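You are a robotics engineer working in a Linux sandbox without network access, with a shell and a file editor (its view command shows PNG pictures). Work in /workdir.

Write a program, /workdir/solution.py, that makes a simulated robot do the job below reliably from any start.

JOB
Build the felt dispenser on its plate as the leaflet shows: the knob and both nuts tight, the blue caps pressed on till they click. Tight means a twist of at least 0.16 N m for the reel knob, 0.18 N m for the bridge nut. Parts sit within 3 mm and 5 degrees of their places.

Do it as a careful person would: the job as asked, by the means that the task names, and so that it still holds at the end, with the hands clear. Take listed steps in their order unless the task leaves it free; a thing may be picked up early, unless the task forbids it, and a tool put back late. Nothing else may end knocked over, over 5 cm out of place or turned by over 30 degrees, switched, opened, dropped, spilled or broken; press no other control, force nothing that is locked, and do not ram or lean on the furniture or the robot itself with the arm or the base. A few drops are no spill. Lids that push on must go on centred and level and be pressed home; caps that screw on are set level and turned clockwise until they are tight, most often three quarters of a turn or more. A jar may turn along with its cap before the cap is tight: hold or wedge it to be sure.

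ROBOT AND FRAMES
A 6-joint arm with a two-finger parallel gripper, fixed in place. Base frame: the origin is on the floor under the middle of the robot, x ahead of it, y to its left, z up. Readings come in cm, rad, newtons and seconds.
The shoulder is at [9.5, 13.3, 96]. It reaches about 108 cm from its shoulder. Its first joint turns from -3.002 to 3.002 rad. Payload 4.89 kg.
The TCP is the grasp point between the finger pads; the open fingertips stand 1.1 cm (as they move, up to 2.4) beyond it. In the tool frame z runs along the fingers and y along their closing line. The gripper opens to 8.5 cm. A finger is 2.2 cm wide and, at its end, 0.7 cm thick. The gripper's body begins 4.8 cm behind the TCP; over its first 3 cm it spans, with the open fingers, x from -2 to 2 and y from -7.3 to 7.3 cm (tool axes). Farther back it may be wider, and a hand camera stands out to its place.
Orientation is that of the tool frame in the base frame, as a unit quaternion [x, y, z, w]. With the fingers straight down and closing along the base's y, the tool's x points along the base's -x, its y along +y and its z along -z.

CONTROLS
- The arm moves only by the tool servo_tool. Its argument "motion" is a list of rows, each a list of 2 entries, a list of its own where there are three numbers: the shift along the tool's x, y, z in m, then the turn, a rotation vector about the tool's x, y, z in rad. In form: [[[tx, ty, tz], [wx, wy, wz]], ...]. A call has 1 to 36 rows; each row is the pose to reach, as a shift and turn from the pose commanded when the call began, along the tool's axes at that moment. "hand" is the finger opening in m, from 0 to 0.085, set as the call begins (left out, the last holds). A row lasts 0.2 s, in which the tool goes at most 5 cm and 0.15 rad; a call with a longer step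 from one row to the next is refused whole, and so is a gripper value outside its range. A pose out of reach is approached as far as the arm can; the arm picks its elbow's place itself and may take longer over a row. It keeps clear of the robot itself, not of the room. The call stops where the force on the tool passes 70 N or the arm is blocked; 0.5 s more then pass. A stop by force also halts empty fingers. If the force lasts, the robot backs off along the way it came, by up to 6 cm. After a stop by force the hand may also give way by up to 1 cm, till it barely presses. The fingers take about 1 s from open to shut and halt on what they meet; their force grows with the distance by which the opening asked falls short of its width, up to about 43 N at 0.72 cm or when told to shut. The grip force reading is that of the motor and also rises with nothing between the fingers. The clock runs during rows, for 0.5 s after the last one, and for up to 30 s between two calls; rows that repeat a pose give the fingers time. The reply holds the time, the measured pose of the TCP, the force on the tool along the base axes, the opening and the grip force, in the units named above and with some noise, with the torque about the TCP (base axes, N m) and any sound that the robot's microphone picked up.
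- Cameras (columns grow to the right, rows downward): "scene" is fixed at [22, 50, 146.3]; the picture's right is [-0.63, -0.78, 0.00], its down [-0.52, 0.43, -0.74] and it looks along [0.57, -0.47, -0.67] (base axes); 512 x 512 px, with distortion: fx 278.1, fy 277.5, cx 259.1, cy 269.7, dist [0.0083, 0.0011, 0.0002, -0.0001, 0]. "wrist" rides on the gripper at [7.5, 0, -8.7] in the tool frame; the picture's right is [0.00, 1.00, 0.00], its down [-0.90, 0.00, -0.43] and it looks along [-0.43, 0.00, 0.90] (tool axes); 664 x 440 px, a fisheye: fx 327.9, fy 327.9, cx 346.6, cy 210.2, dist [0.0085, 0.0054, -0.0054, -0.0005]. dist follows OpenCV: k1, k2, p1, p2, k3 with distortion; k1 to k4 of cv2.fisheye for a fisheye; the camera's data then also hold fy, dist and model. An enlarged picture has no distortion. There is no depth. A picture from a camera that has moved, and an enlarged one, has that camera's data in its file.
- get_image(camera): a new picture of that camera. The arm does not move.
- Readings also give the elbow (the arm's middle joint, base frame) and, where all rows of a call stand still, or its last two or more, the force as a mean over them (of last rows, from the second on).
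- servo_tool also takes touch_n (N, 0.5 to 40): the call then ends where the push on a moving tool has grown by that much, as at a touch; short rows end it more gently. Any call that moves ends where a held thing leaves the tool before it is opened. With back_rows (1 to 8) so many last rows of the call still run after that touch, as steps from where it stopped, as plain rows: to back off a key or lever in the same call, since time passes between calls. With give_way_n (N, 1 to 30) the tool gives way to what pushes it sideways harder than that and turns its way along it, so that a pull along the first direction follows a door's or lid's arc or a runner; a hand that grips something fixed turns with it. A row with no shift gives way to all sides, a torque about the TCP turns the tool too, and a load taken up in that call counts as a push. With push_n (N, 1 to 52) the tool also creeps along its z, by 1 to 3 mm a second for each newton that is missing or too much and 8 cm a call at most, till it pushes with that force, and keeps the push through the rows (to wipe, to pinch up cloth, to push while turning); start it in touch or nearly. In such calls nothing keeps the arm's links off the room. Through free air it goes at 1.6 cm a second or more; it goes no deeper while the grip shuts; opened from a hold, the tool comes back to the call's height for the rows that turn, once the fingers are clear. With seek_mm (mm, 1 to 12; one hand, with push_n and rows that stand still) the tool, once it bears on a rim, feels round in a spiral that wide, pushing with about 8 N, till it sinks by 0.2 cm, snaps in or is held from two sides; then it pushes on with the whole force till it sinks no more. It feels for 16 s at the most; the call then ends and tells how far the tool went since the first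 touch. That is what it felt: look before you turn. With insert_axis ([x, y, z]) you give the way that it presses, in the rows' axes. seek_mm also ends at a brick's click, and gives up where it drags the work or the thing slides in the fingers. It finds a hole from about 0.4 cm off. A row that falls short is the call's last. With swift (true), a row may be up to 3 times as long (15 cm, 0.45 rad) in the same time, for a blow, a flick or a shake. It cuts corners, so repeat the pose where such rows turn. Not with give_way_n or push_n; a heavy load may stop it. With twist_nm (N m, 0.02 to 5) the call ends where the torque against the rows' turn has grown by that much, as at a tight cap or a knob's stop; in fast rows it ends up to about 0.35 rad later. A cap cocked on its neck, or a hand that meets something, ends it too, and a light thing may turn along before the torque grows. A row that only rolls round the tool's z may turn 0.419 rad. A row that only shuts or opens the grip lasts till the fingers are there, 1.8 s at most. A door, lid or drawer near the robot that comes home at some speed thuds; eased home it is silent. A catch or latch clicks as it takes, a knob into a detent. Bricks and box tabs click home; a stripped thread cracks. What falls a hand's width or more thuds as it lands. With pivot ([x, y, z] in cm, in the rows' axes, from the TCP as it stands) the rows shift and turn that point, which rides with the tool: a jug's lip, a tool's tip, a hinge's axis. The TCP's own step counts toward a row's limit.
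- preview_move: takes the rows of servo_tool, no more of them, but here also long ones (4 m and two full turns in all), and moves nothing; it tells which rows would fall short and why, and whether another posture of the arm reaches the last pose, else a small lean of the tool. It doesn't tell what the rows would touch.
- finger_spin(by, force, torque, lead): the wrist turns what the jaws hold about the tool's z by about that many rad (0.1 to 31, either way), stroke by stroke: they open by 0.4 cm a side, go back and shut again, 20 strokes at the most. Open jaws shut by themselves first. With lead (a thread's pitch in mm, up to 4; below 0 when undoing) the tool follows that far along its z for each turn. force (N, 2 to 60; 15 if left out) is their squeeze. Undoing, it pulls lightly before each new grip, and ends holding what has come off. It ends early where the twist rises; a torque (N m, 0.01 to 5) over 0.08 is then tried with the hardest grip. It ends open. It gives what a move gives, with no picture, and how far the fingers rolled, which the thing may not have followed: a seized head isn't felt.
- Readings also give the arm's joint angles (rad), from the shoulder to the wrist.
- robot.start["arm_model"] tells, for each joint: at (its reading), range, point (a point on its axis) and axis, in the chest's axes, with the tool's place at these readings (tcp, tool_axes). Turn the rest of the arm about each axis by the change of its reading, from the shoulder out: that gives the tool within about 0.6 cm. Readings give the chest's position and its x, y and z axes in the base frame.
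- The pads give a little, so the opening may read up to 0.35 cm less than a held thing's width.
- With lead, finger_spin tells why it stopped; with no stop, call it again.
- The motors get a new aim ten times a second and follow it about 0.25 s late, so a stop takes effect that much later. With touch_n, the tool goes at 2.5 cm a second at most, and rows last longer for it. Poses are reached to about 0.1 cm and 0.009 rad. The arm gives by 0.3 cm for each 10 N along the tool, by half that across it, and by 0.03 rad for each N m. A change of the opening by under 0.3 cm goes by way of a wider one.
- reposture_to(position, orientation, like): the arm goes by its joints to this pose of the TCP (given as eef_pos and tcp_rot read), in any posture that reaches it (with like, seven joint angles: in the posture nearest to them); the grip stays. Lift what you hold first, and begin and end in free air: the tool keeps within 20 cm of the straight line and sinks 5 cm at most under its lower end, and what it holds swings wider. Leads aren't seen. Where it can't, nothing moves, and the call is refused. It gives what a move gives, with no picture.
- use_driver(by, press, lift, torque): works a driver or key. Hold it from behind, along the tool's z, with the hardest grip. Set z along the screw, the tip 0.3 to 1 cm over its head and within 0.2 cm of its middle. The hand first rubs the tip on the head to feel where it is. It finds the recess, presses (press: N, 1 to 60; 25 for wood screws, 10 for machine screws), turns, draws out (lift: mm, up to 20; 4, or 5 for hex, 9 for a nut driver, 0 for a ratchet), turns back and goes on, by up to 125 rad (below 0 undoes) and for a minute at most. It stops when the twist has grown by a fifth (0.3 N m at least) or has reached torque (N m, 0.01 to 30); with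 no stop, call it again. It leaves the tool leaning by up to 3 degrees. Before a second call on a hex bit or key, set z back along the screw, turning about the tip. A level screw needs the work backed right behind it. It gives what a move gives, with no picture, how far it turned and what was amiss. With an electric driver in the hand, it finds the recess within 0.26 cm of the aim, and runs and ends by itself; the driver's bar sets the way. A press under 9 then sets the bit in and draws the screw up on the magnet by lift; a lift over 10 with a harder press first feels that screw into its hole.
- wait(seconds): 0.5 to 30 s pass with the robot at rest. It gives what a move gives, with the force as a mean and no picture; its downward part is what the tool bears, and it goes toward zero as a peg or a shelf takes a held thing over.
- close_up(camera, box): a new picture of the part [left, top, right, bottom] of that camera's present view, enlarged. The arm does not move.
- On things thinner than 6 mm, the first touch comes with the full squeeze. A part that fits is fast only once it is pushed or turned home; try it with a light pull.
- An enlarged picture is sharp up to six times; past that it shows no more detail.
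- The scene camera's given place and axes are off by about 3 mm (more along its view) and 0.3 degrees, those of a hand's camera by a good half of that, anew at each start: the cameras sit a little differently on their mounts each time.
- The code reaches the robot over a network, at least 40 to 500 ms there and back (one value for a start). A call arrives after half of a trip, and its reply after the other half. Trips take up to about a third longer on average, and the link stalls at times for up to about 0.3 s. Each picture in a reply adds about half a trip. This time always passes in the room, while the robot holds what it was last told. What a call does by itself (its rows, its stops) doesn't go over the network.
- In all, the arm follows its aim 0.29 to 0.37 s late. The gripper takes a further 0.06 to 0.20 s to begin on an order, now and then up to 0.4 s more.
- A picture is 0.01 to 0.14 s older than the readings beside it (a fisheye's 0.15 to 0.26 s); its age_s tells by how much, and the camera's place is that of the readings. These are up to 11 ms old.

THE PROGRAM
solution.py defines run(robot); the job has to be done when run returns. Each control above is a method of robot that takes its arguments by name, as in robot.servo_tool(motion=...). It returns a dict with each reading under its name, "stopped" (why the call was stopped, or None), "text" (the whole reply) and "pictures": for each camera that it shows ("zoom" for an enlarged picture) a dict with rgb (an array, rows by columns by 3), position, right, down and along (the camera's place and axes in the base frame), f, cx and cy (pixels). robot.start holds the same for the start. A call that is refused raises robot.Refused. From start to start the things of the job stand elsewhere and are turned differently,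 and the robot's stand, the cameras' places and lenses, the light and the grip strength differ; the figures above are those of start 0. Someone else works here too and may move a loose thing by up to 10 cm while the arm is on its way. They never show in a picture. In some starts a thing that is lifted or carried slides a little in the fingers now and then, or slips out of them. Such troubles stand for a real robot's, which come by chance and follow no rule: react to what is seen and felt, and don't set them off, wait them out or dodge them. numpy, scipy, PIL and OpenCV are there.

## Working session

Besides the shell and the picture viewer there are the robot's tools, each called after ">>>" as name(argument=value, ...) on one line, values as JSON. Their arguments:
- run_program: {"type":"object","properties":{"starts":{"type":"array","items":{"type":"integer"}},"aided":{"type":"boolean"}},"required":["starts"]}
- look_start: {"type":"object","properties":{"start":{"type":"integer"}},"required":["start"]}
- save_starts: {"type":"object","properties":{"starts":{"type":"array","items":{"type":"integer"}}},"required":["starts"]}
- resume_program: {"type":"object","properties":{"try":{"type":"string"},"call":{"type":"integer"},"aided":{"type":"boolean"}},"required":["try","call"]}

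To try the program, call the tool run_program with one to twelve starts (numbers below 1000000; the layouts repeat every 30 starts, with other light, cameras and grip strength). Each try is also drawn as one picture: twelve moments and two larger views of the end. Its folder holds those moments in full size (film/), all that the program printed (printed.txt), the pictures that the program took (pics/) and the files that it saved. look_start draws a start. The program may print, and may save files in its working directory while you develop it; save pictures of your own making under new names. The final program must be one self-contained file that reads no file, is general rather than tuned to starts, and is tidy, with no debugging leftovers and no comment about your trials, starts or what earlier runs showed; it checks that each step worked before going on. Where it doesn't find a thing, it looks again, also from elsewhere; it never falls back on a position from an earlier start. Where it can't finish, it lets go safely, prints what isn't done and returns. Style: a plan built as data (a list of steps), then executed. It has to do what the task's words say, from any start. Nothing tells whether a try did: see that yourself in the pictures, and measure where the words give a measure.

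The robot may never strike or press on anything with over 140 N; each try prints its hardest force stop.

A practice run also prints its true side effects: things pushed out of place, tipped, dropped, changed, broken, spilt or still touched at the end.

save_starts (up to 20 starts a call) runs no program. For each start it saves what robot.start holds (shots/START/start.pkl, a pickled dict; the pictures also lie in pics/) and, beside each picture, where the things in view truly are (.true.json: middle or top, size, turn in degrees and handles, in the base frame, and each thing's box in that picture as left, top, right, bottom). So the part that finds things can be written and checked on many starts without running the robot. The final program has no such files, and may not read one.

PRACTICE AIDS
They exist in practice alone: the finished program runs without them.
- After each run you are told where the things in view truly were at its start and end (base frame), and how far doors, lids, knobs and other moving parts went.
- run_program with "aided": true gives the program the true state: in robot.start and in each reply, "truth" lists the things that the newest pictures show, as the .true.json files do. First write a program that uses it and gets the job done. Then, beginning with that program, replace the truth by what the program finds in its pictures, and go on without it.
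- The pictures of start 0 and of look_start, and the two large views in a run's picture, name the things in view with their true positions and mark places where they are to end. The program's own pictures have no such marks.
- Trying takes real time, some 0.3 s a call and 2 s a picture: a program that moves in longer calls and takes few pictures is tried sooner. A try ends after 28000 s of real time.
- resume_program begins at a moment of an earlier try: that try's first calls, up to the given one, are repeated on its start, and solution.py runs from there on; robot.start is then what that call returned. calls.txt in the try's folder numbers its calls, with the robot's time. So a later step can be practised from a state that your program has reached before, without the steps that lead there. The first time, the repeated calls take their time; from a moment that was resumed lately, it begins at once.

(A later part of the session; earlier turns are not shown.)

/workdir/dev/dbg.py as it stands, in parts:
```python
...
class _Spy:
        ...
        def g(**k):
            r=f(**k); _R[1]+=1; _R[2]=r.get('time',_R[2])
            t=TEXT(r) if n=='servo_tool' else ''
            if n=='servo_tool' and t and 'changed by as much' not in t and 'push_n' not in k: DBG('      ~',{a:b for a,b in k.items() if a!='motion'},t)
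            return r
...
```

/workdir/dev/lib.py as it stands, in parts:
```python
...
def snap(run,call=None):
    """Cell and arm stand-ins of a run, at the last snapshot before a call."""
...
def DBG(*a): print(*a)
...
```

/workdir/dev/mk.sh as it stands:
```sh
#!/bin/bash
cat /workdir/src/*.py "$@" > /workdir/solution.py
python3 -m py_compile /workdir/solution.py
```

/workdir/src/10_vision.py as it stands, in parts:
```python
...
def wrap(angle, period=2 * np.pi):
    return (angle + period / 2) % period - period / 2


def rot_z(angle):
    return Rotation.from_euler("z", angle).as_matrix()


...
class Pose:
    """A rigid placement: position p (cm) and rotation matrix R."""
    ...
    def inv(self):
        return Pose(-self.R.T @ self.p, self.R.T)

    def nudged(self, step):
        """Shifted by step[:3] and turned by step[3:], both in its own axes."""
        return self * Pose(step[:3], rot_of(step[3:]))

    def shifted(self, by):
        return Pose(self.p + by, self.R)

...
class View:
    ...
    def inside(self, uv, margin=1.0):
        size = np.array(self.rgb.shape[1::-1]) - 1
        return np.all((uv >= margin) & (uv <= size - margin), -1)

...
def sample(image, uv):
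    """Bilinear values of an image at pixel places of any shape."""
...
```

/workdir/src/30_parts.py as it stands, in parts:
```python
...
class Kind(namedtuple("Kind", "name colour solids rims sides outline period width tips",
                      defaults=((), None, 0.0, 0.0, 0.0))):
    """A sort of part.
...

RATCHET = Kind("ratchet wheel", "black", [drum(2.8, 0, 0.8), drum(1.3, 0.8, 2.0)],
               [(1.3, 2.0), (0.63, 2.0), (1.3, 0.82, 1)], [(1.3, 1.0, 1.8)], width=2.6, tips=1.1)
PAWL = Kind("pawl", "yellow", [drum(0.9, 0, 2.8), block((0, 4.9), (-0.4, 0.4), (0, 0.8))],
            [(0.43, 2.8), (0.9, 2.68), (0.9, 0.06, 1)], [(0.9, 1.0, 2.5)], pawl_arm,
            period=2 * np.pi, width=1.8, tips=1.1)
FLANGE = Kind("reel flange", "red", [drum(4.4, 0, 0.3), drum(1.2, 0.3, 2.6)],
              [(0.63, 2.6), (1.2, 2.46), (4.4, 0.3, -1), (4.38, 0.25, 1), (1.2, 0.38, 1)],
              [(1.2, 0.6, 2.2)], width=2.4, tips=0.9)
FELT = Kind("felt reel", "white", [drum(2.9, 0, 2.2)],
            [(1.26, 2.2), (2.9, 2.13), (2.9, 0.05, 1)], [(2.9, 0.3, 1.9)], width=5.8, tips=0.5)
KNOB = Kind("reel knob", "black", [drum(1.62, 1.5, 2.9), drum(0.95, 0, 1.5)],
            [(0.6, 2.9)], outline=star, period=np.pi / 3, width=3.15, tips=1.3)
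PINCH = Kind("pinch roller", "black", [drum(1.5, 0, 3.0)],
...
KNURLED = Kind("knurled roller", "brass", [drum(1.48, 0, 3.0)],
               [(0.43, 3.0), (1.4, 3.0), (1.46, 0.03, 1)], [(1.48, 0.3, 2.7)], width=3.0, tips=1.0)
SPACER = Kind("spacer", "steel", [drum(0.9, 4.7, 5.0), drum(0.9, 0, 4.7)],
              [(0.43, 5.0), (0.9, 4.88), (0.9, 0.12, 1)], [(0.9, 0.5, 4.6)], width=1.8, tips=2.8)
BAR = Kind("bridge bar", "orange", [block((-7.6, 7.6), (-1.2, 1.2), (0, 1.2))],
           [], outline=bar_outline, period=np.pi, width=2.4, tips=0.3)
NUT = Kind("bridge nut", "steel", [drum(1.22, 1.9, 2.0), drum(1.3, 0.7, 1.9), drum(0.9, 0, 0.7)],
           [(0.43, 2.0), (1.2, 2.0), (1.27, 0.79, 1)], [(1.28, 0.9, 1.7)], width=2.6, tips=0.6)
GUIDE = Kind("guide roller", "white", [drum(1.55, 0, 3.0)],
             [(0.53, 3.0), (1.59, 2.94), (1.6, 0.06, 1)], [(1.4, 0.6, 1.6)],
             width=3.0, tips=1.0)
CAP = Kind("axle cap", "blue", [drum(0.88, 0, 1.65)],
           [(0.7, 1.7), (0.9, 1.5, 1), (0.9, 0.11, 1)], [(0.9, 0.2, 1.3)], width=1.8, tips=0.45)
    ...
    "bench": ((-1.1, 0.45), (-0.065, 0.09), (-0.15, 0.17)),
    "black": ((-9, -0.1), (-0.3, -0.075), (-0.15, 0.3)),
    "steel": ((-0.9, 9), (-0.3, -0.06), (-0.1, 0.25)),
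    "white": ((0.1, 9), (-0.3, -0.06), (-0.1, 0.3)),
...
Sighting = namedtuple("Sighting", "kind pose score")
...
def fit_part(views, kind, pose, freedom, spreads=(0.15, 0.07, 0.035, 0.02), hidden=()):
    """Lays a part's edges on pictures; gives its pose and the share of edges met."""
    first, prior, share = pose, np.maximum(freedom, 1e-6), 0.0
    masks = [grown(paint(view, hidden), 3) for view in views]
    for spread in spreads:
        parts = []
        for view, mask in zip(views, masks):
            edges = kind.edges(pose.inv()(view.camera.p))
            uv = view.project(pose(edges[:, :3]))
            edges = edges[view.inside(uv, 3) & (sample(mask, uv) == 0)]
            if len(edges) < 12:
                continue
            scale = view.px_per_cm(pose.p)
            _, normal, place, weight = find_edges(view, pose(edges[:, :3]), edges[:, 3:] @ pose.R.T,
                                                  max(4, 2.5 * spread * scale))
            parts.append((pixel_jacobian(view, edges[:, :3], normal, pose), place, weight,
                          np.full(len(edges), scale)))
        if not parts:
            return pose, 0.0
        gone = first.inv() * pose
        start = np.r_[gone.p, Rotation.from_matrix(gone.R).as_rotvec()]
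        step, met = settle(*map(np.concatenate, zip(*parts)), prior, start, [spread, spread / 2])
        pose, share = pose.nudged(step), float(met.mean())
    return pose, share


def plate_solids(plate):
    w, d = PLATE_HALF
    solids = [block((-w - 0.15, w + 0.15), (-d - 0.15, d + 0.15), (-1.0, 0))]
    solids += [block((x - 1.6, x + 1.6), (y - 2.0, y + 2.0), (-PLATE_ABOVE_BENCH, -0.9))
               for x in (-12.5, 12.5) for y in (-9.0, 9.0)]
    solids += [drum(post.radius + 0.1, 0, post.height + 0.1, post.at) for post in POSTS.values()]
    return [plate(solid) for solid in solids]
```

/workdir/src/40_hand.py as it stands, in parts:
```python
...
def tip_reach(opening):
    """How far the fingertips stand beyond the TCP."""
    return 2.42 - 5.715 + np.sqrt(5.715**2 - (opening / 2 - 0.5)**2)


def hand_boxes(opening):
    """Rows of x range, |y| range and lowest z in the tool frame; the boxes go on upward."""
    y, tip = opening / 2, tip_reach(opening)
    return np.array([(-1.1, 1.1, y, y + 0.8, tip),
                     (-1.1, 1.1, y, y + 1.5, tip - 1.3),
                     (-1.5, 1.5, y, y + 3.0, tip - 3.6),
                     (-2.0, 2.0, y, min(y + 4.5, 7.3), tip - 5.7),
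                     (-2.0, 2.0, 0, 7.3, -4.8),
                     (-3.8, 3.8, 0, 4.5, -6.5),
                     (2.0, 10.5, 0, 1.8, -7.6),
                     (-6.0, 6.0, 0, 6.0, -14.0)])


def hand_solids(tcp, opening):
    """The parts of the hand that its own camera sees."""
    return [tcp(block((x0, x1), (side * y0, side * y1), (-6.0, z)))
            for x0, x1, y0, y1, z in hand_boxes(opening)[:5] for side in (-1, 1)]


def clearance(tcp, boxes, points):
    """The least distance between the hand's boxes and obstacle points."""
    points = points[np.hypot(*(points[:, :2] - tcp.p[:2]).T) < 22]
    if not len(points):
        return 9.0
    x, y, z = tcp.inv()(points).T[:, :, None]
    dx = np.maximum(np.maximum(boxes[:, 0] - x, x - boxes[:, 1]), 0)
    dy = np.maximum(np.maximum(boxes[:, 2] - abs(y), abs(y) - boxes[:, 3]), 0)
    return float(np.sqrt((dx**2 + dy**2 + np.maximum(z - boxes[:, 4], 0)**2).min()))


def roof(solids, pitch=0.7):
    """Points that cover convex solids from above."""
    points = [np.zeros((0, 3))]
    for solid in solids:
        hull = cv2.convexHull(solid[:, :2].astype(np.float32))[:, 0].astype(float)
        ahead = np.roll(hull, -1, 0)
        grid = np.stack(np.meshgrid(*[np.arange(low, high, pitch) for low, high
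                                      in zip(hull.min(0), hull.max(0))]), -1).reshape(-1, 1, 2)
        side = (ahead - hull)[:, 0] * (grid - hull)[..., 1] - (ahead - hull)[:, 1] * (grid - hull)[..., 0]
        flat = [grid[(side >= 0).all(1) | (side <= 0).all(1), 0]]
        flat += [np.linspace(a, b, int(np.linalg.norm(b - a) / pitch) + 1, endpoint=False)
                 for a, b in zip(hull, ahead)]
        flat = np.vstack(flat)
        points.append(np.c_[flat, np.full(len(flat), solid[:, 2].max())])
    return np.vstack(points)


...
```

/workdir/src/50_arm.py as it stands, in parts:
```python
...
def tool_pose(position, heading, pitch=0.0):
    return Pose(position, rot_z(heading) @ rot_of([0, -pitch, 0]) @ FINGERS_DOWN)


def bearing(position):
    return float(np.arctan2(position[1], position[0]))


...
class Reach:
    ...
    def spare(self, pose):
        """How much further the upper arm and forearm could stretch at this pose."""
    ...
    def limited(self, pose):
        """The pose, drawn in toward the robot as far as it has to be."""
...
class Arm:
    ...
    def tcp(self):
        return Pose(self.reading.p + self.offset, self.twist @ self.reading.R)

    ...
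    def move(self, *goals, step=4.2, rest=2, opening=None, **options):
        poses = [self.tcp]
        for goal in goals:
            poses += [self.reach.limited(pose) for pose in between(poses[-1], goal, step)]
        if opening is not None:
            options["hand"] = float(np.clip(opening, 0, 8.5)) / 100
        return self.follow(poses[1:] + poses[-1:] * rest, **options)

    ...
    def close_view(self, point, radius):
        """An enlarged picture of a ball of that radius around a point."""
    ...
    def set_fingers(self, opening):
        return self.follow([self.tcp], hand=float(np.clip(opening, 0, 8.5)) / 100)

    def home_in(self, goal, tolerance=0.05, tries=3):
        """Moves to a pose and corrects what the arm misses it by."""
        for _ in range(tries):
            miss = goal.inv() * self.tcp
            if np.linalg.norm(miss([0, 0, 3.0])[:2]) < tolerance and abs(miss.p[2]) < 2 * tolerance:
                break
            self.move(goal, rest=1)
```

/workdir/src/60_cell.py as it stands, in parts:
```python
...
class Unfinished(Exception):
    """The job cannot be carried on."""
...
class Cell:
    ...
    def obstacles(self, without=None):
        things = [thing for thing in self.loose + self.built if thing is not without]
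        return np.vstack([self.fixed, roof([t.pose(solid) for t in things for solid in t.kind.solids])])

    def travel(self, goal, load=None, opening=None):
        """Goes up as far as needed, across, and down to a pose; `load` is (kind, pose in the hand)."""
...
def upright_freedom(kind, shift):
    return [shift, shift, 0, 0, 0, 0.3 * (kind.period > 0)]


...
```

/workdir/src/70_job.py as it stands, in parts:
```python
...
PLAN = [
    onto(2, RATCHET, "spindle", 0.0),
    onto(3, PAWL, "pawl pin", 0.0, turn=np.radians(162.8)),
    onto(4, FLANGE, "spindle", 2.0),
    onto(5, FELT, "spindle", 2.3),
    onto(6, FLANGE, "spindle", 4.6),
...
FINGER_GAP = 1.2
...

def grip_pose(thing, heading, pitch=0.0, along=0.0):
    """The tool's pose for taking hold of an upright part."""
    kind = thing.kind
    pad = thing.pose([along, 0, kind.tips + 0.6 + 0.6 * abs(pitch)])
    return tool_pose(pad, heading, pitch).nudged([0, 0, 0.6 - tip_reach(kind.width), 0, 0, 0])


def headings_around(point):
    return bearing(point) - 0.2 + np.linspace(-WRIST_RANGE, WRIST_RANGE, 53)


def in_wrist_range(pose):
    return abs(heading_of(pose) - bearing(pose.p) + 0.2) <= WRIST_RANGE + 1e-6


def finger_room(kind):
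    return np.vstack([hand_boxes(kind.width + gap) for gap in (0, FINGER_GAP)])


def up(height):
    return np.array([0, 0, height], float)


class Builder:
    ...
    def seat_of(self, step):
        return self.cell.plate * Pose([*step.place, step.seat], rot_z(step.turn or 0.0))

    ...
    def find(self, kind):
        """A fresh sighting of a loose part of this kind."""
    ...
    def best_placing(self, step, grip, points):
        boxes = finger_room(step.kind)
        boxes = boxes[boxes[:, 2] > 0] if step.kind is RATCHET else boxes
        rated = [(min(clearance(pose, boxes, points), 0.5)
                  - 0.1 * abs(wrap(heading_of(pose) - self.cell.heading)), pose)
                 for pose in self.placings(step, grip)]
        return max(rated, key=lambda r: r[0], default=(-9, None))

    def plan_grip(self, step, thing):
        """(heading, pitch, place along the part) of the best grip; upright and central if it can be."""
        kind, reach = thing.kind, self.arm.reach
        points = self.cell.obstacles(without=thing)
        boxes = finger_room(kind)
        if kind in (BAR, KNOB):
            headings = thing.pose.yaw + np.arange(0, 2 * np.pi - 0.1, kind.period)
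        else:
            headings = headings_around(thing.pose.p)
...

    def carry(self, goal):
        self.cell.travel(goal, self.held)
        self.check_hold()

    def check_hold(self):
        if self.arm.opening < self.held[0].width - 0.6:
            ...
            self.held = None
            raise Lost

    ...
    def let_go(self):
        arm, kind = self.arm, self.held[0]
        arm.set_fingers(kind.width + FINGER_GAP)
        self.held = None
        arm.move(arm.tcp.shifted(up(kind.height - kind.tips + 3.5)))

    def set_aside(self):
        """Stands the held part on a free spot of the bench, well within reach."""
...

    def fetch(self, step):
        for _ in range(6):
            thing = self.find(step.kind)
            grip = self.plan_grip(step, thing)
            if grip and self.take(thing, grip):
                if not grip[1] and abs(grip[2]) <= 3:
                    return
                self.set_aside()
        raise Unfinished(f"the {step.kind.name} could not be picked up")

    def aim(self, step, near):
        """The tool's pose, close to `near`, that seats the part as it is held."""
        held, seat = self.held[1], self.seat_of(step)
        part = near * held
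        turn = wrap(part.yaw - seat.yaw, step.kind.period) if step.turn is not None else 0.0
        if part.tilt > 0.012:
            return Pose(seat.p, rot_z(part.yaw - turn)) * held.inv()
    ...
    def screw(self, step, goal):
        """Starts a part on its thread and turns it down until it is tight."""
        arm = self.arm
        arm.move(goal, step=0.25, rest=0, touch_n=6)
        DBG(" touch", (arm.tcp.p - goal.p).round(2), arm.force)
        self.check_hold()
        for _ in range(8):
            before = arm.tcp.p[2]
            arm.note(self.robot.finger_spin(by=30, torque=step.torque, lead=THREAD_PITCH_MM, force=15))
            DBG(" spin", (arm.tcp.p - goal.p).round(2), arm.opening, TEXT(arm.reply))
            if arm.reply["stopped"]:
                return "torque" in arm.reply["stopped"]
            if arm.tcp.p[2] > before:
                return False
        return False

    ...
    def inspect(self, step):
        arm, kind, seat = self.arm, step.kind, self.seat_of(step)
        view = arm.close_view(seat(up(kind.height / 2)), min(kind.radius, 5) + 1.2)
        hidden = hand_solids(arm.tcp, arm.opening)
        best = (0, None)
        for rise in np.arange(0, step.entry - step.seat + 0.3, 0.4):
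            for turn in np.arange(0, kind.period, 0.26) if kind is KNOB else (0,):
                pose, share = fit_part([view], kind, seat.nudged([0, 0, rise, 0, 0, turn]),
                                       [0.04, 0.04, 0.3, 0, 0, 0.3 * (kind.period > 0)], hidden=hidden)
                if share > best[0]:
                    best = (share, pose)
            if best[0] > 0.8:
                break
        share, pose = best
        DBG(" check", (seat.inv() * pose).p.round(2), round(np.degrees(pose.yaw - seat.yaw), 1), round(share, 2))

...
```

```bash
cd /workdir && python3 - <<'EOF'
def edit(p,rep):
    s=open(p).read()
    for a,b in rep:
        assert s.count(a)==1,(p,a,s.count(a))
        s=s.replace(a,b)
    open(p,'w').write(s)
edit('src/30_parts.py',[
('RATCHET = Kind("ratchet wheel", "black"','RATCHET = Kind("ratchet wheel", "grey"'),
('KNOB = Kind("reel knob", "black"','KNOB = Kind("reel knob", "grey"'),
('    "black": ((-9, -0.1), (-0.3, -0.075), (-0.15, 0.3)),\n','    "black": ((-9, 0.1), (-0.3, -0.075), (-0.15, 0.3)),\n    "grey": ((-9, 0.6), (-0.3, -0.075), (-0.15, 0.3)),\n'),
('period=np.pi / 3, width=3.15','period=np.pi / 3, width=3.3'),
("""            edges = edges[view.inside(uv, 3) & (sample(mask, uv) == 0)]
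            if len(edges) < 12:
                continue
""","""            shown = view.inside(uv, 3) & (sample(mask, uv) == 0)
            if shown.mean() < 0.35:
                continue
            edges = edges[shown]
"""),
])
edit('src/40_hand.py',[
("(-3.8, 3.8, 0, 4.5, -6.5)","(-3.8, 3.8, 0, 4.5, -7.8)"),
('''def roof(solids, pitch=0.7):
    """Points that cover convex solids from above."""''','''def skin(solids, pitch=0.7):
    """Points on the tops and sides of convex solids, taken as upright prisms."""'''),
("""        flat = [grid[(side >= 0).all(1) | (side <= 0).all(1), 0]]
        flat += [np.linspace(a, b, int(np.linalg.norm(b - a) / pitch) + 1, endpoint=False)
                 for a, b in zip(hull, ahead)]
        flat = np.vstack(flat)
        points.append(np.c_[flat, np.full(len(flat), solid[:, 2].max())])
""","""        inner = grid[(side >= 0).all(1) | (side <= 0).all(1), 0]
        border = np.vstack([np.linspace(a, b, int(np.linalg.norm(b - a) / pitch) + 1, endpoint=False)
                            for a, b in zip(hull, ahead)])
        low, high = solid[:, 2].min(), solid[:, 2].max()
        layers = [(inner, high), (border, high)]
        layers += [(border[::2], z) for z in np.linspace(low, high, int(high - low) + 1, endpoint=False)]
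        points += [np.c_[flat, np.full(len(flat), z)] for flat, z in layers]
"""),
("""    points = points[np.hypot(*(points[:, :2] - tcp.p[:2]).T) < 22]
    if not len(points):
        return 9.0
    x, y, z = tcp.inv()(points).T[:, :, None]
""","""    points = tcp.inv()(points)
    points = points[(abs(points[:, 0]) < 13) & (abs(points[:, 1]) < 10) & (points[:, 2] < boxes[:, 4].max() + 2)]
    if not len(points):
        return 2.0
    x, y, z = points.T[:, :, None]
"""),
])
s=open('src/60_cell.py').read().replace('roof(','skin('); open('src/60_cell.py','w').write(s)

p='src/70_job.py'; s=open(p).read()
a=s.index('def grip_pose'); b=s.index('def headings_around')
s=s[:a]+'''# heading, pitch: of the tool; along, rise: of the pads from their usual place; gap: how much wider
# than the part the fingers stand.
Grip = namedtuple("Grip", "heading pitch along rise gap", defaults=(0.0, 0.0, 0.0, FINGER_GAP))


def grip_pose(thing, grip):
    """The tool's pose for taking hold of an upright part."""
    kind = thing.kind
    pad = thing.pose.p + rot_z(grip.heading) @ [grip.along, 0, kind.tips + grip.rise + 0.6 + 0.6 * abs(grip.pitch)]
    return backed(tool_pose(pad, grip.heading, grip.pitch), tip_reach(kind.width) - 0.6)


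def backed(pose, distance):
    """The tool's pose, drawn back along the fingers."""
    return pose.nudged([0, 0, -distance, 0, 0, 0])


def standoff(kind):
    return kind.height - kind.tips + 3.5


def fit_to_install(step, grip):
    """Whether a part held so can go straight to its place."""
    return not grip.pitch and abs(grip.along) <= 3 and not (step.finish and (grip.along or grip.rise))


def grip_choices(step):
    """Ways to take a part, with their costs, the plainest first."""
    kind = step.kind
    alongs = (0, -1.5, 1.5, -3, 3, -5.5, 5.5) if kind is BAR else (0, -0.5, 0.5)
    rises = {0, float(np.clip(kind.height - kind.tips - 1.0, 0, 0.8))}
    choices = []
    for way in itertools.product((0, 0.12, 0.24, 0.36, 0.48, 0.6, -0.12, -0.24), alongs, rises, (FINGER_GAP, 0.7)):
        grip = Grip(0.0, *way)
        cost = (0.2 * (not fit_to_install(step, grip)) + 0.4 * abs(grip.pitch) + 0.2 * grip.rise
                + 0.15 * abs(grip.along) / alongs[-1] + 0.3 * (FINGER_GAP - grip.gap))
        choices.append((cost, grip))
    return sorted(choices)


'''+s[b:]
s=s.replace('''def finger_room(kind):
    return np.vstack([hand_boxes(kind.width + gap) for gap in (0, FINGER_GAP)])
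''','''def finger_room(kind, gap=FINGER_GAP):
    """The boxes that the hand fills from open to shut."""
    return np.vstack([hand_boxes(kind.width)[:4], hand_boxes(kind.width + gap)])
''')
a=s.index('    def plan_grip'); b=s.index('    def carry(')
s=s[:a]+'''    def plan_grip(self, step, thing, failed):
        """The plainest grip that leaves the hand room, unlike those that have failed; or None."""
        kind, reach = thing.kind, self.arm.reach
        all_points = self.cell.obstacles(without=thing)
        points = all_points[np.hypot(*(all_points - thing.pose.p)[:, :2].T) < 25]
        if kind is BAR:
            headings = thing.pose.yaw + np.array([0, np.pi])
        else:
            headings = self.cell.heading + np.arange(72) * np.pi / 36
        best = (-9, None)
        for cost, way in grip_choices(step):
            if best[0] > 0.5 - cost:
                break
            boxes = finger_room(kind, way.gap)
            for heading in headings:
                grip = way._replace(heading=heading)
                pose = grip_pose(thing, grip)
                rating = 0.6 - cost - 0.03 * abs(wrap(heading - bearing(pose.p)))
                rating -= sum(0.6 for old in failed if old.pitch == grip.pitch and abs(wrap(old.heading - heading)) < 0.3)
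                if kind is KNOB:
                    rating += 0.04 * np.cos(6 * (heading - thing.pose.yaw)) - 0.04
                if rating < best[0] or not in_wrist_range(pose) or min(reach.spare(pose.shifted(up(z))) for z in (0, 3)) < 0:
                    continue
                room = clearance(pose, boxes, points)
                if grip.pitch and room > 0.1:
                    start = backed(pose, standoff(kind))
                    room = min([room] + [clearance(start.shifted(up(z)), boxes, points) for z in (2, 4, 6)])
                if room < 0.1:
                    continue
                rating += min(room - 0.6, 0)
                if kind is PAWL and rating > best[0] and fit_to_install(step, grip):
                    rating += self.best_placing(step, pose.inv() * thing.pose, all_points)[0] - 0.4
                if rating > best[0]:
                    best = (rating, grip)
        DBG("grip", kind.name, self.cell.frame.inv()(thing.pose.p)[:2].round(1), round(best[0], 2), best[1] and np.round(best[1], 2))
        return best[1]

    def take(self, thing, grip):
        """Takes hold of a part and draws it clear; False if that did not work."""
        arm, cell, kind = self.arm, self.cell, thing.kind
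        cell.travel(arm.reach.limited(backed(grip_pose(thing, grip), standoff(kind))), opening=kind.width + grip.gap)
        view = arm.close_view(thing.pose(up(kind.height / 2)), kind.radius + 1.2)
        pose, share = fit_part([view], kind, thing.pose, upright_freedom(kind, 0.3),
                               hidden=hand_solids(arm.tcp, arm.opening))
        DBG(" near", (pose.p - thing.pose.p)[:2].round(2), round(share, 2))
        if share < 0.5:
            return False
        grip = grip._replace(heading=grip.heading + wrap(pose.yaw - thing.pose.yaw) * (kind is BAR))
        goal = grip_pose(Sighting(kind, pose, share), grip)
        if arm.move(backed(goal, standoff(kind) - 2.5), goal, step=0.5, rest=1, touch_n=10)["stopped"]:
            DBG(" touched", (arm.tcp.p - goal.p).round(2))
            arm.move(backed(goal, standoff(kind)))
            return False
        arm.home_in(goal, 0.08, 2)
        arm.set_fingers(0)
        held = arm.tcp.inv() * pose
        DBG(" closed", arm.opening, arm.reply["gripper_force"], held.p.round(2), arm.force)
        if abs(arm.opening - kind.width) > 0.3:
            arm.set_fingers(kind.width + grip.gap)
            arm.move(backed(goal, standoff(kind)))
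            return False
        held.p[1] = 0
        cell.loose = [other for other in cell.loose if other is not thing]
        self.held = (kind, held)
        if grip.pitch:
            arm.move(backed(goal, standoff(kind)), rest=0)
            self.check_hold()
        return True

'''+s[b:]
a=s.index('    def fetch'); b=s.index('    def aim')
s=s[:a]+'''    def fetch(self, step):
        failed = []
        for _ in range(8):
            thing = self.find(step.kind)
            grip = self.plan_grip(step, thing, failed)
            if grip is None:
                break
            if not self.take(thing, grip):
                failed.append(grip)
            elif fit_to_install(step, grip):
                return
            else:
                self.set_aside()
        raise Unfinished(f"the {step.kind.name} could not be picked up")

'''+s[b:]
a=s.index('def headings_around'); b=s.index('def in_wrist_range'); s=s[:a]+s[b:]
s=s.replace("""        for _ in range(8):
            before = arm.tcp.p[2]
""","""        for _ in range(5):
""").replace("""            if arm.tcp.p[2] > before:
                return False
""","")
s=s.replace("""                if share > best[0]:
                    best = (share, pose)""","""                if share > best[0] and abs(pose.p[2] - seat.p[2] - rise) < 0.5:
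                    best = (share, pose)""").replace("best = (0, None)\n        for rise","best = (0, seat)\n        for rise")
s=s.replace("arm.move(arm.tcp.shifted(up(kind.height - kind.tips + 3.5)))","arm.move(arm.tcp.shifted(up(standoff(kind))))")
open(p,'w').write(s)
EOF
cat > dev/g1.py <<'EOF'
exec(open('/workdir/dev/lib.py').read())
import time
for r in ('013_start1','013_start4','013_start9','013_start3'):
    b=snap(r,31); cell=b.cell
    cell.fixed=np.vstack([skin(plate_solids(cell.plate)),cell.leaflet]); print(r,len(cell.obstacles()))
    for st in PLAN:
        c=[s for s in cell.loose if s.kind is st.kind]
        if c:
            t=time.time(); g=b.plan_grip(st,c[0],[]); t=time.time()-t
            if t>1: print('   time',t)
            cell.loose=[s for s in cell.loose if s is not c[0]]
        cell.built.append(Sighting(st.kind,b.seat_of(st),1))
EOF
python3 dev/g1.py | grep -v ' 0.6 \| 0.59 '
```

```text
013_start1 5612
grip knurled roller [ 6.  10.2] 0.42 [-0.77  0.    0.    0.    1.2 ]
grip bridge bar [32.2 26.6] 0.18 [4.22 0.48 0.   0.   1.2 ]
grip bridge nut [16.7  4.4] 0.57 [4.12 0.   0.   0.   1.2 ]
grip axle cap [38.6 16.7] 0.28 [ 1.06 -0.12  0.    0.    1.2 ]
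013_start4 5592
grip pawl [-27.2 -11.8] 0.57 [5.99 0.   0.   0.   1.2 ]
grip reel knob [ 1.6 10.1] 0.41 [-0.03  0.    0.    0.    1.2 ]
013_start9 5444
grip pawl [-44.9   0.5] 0.55 [1.2 0.  0.  0.  1.2]
grip felt reel [-33.6  24.5] 0.26 [-0.45  0.36  0.    0.    1.2 ]
grip reel knob [-7.3 11.1] 0.58 [-0.54  0.    0.    0.    1.2 ]
grip bridge bar [26.9 16.1] 0.52 [ 3.94  0.   -1.5   0.    1.2 ]
013_start3 5575
grip pawl [ -5.6 -13.9] 0.51 [3.46 0.   0.   0.   1.2 ]
```

```bash
cd /workdir && cat > dev/g2.py <<'EOF'
exec(open('/workdir/dev/lib.py').read())
import time
def DBG(*a): pass
b=snap('013_start3',31); cell=b.cell; cell.loose=[]
cell.fixed=np.vstack([skin(plate_solids(cell.plate)),cell.leaflet])
for st in PLAN:
    k=st.kind; r=k.radius if k.period<2 else 1.3
    if st.kind in (KNOB,KNURLED,SPACER,NUT,GUIDE,CAP,FELT,FLANGE):
      out=[]
      for u,v in [(-8.5,8.6+r),(-.5,8.6+r),(5.5,8.6+r),(8.5,8.6+r),(5.5,-8.6-r),(-8.5,-8.6-r),(-14.6-r,0),(14.6+r,-2)]:
        th=Sighting(k,cell.frame*Pose([u,v,0]),1)
        t=time.time(); g=b.plan_grip(st,th,[]); t=time.time()-t
        out.append('NONE' if g is None else ('ok' if not any(g[1:4]) else '%.2f/%.1f/%.1f'%g[1:4])+('' if t<2 else '(%ds)'%t))
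      print(k.name,out)
    cell.built.append(Sighting(st.kind,b.seat_of(st),1))
EOF
time python3 dev/g2.py; dev/mk.sh dev/dbg.py
```

```text
reel flange ['ok', 'ok', 'ok', 'ok', 'ok', 'ok', 'ok', 'ok']
felt reel ['ok', 'ok', '0.00/0.0/0.7', '0.00/0.5/0.7', 'ok', '0.00/-0.5/0.0', 'ok', 'ok']
reel flange ['ok', 'ok', 'ok', 'ok', 'ok', 'ok', 'ok', 'ok']
reel knob ['-0.24/0.5/0.6(2s)', 'ok', '0.00/0.5/0.0', 'NONE', 'ok', 'NONE', 'ok', 'ok']
knurled roller ['0.00/0.5/0.8(2s)', '0.00/0.5/0.0', '0.00/0.5/0.0', 'NONE', 'ok', 'NONE', '0.00/-0.5/0.0', '0.00/-0.5/0.0']
spacer ['0.00/0.0/0.8', '0.00/0.0/0.8', '0.00/0.0/0.8', '0.00/0.0/0.8', '0.00/-0.5/0.0', '0.00/0.0/0.8', '0.00/0.0/0.8', '0.00/0.0/0.8']
spacer ['0.00/0.0/0.8', '0.00/0.0/0.8', '0.00/0.0/0.8', '0.00/0.0/0.8', '0.00/-0.5/0.0', '0.00/0.0/0.8', '0.00/0.0/0.8', '0.00/0.0/0.8']
bridge nut ['-0.24/0.0/0.4(2s)', '0.00/0.5/0.0', '-0.12/0.5/0.0', 'NONE', 'ok', 'NONE', 'ok', '0.00/0.5/0.0']
bridge nut ['-0.24/0.0/0.4(2s)', '-0.12/0.5/0.0', '-0.24/0.5/0.0', 'NONE', 'ok', 'NONE', 'ok', '0.00/0.5/0.0']
guide roller ['0.00/0.5/0.0(2s)', '0.00/0.5/0.8', '0.00/0.5/0.8', 'NONE', '0.00/0.0/0.8', 'NONE', 'ok', '0.00/-0.5/0.0']
guide roller ['0.00/0.5/0.0(2s)', '0.00/0.5/0.8', '0.00/0.5/0.8', 'NONE', '0.00/0.0/0.8', 'NONE', 'ok', '0.00/-0.5/0.0']
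axle cap ['-0.24/0.5/0.2(2s)', '-0.24/0.5/0.0(2s)', '-0.24/0.5/0.0(2s)', 'NONE', '0.24/-0.5/0.0', 'NONE', '0.24/-0.5/0.0', '-0.24/0.5/0.0(2s)']
axle cap ['-0.24/0.5/0.2(3s)', '-0.24/0.5/0.0(2s)', '-0.24/0.5/0.0(3s)', 'NONE', '0.24/-0.5/0.0', 'NONE', '0.24/-0.5/0.0', '-0.24/0.5/0.0(2s)']
real	1m29.205s
user	1m14.086s
sys	0m14.637s
```

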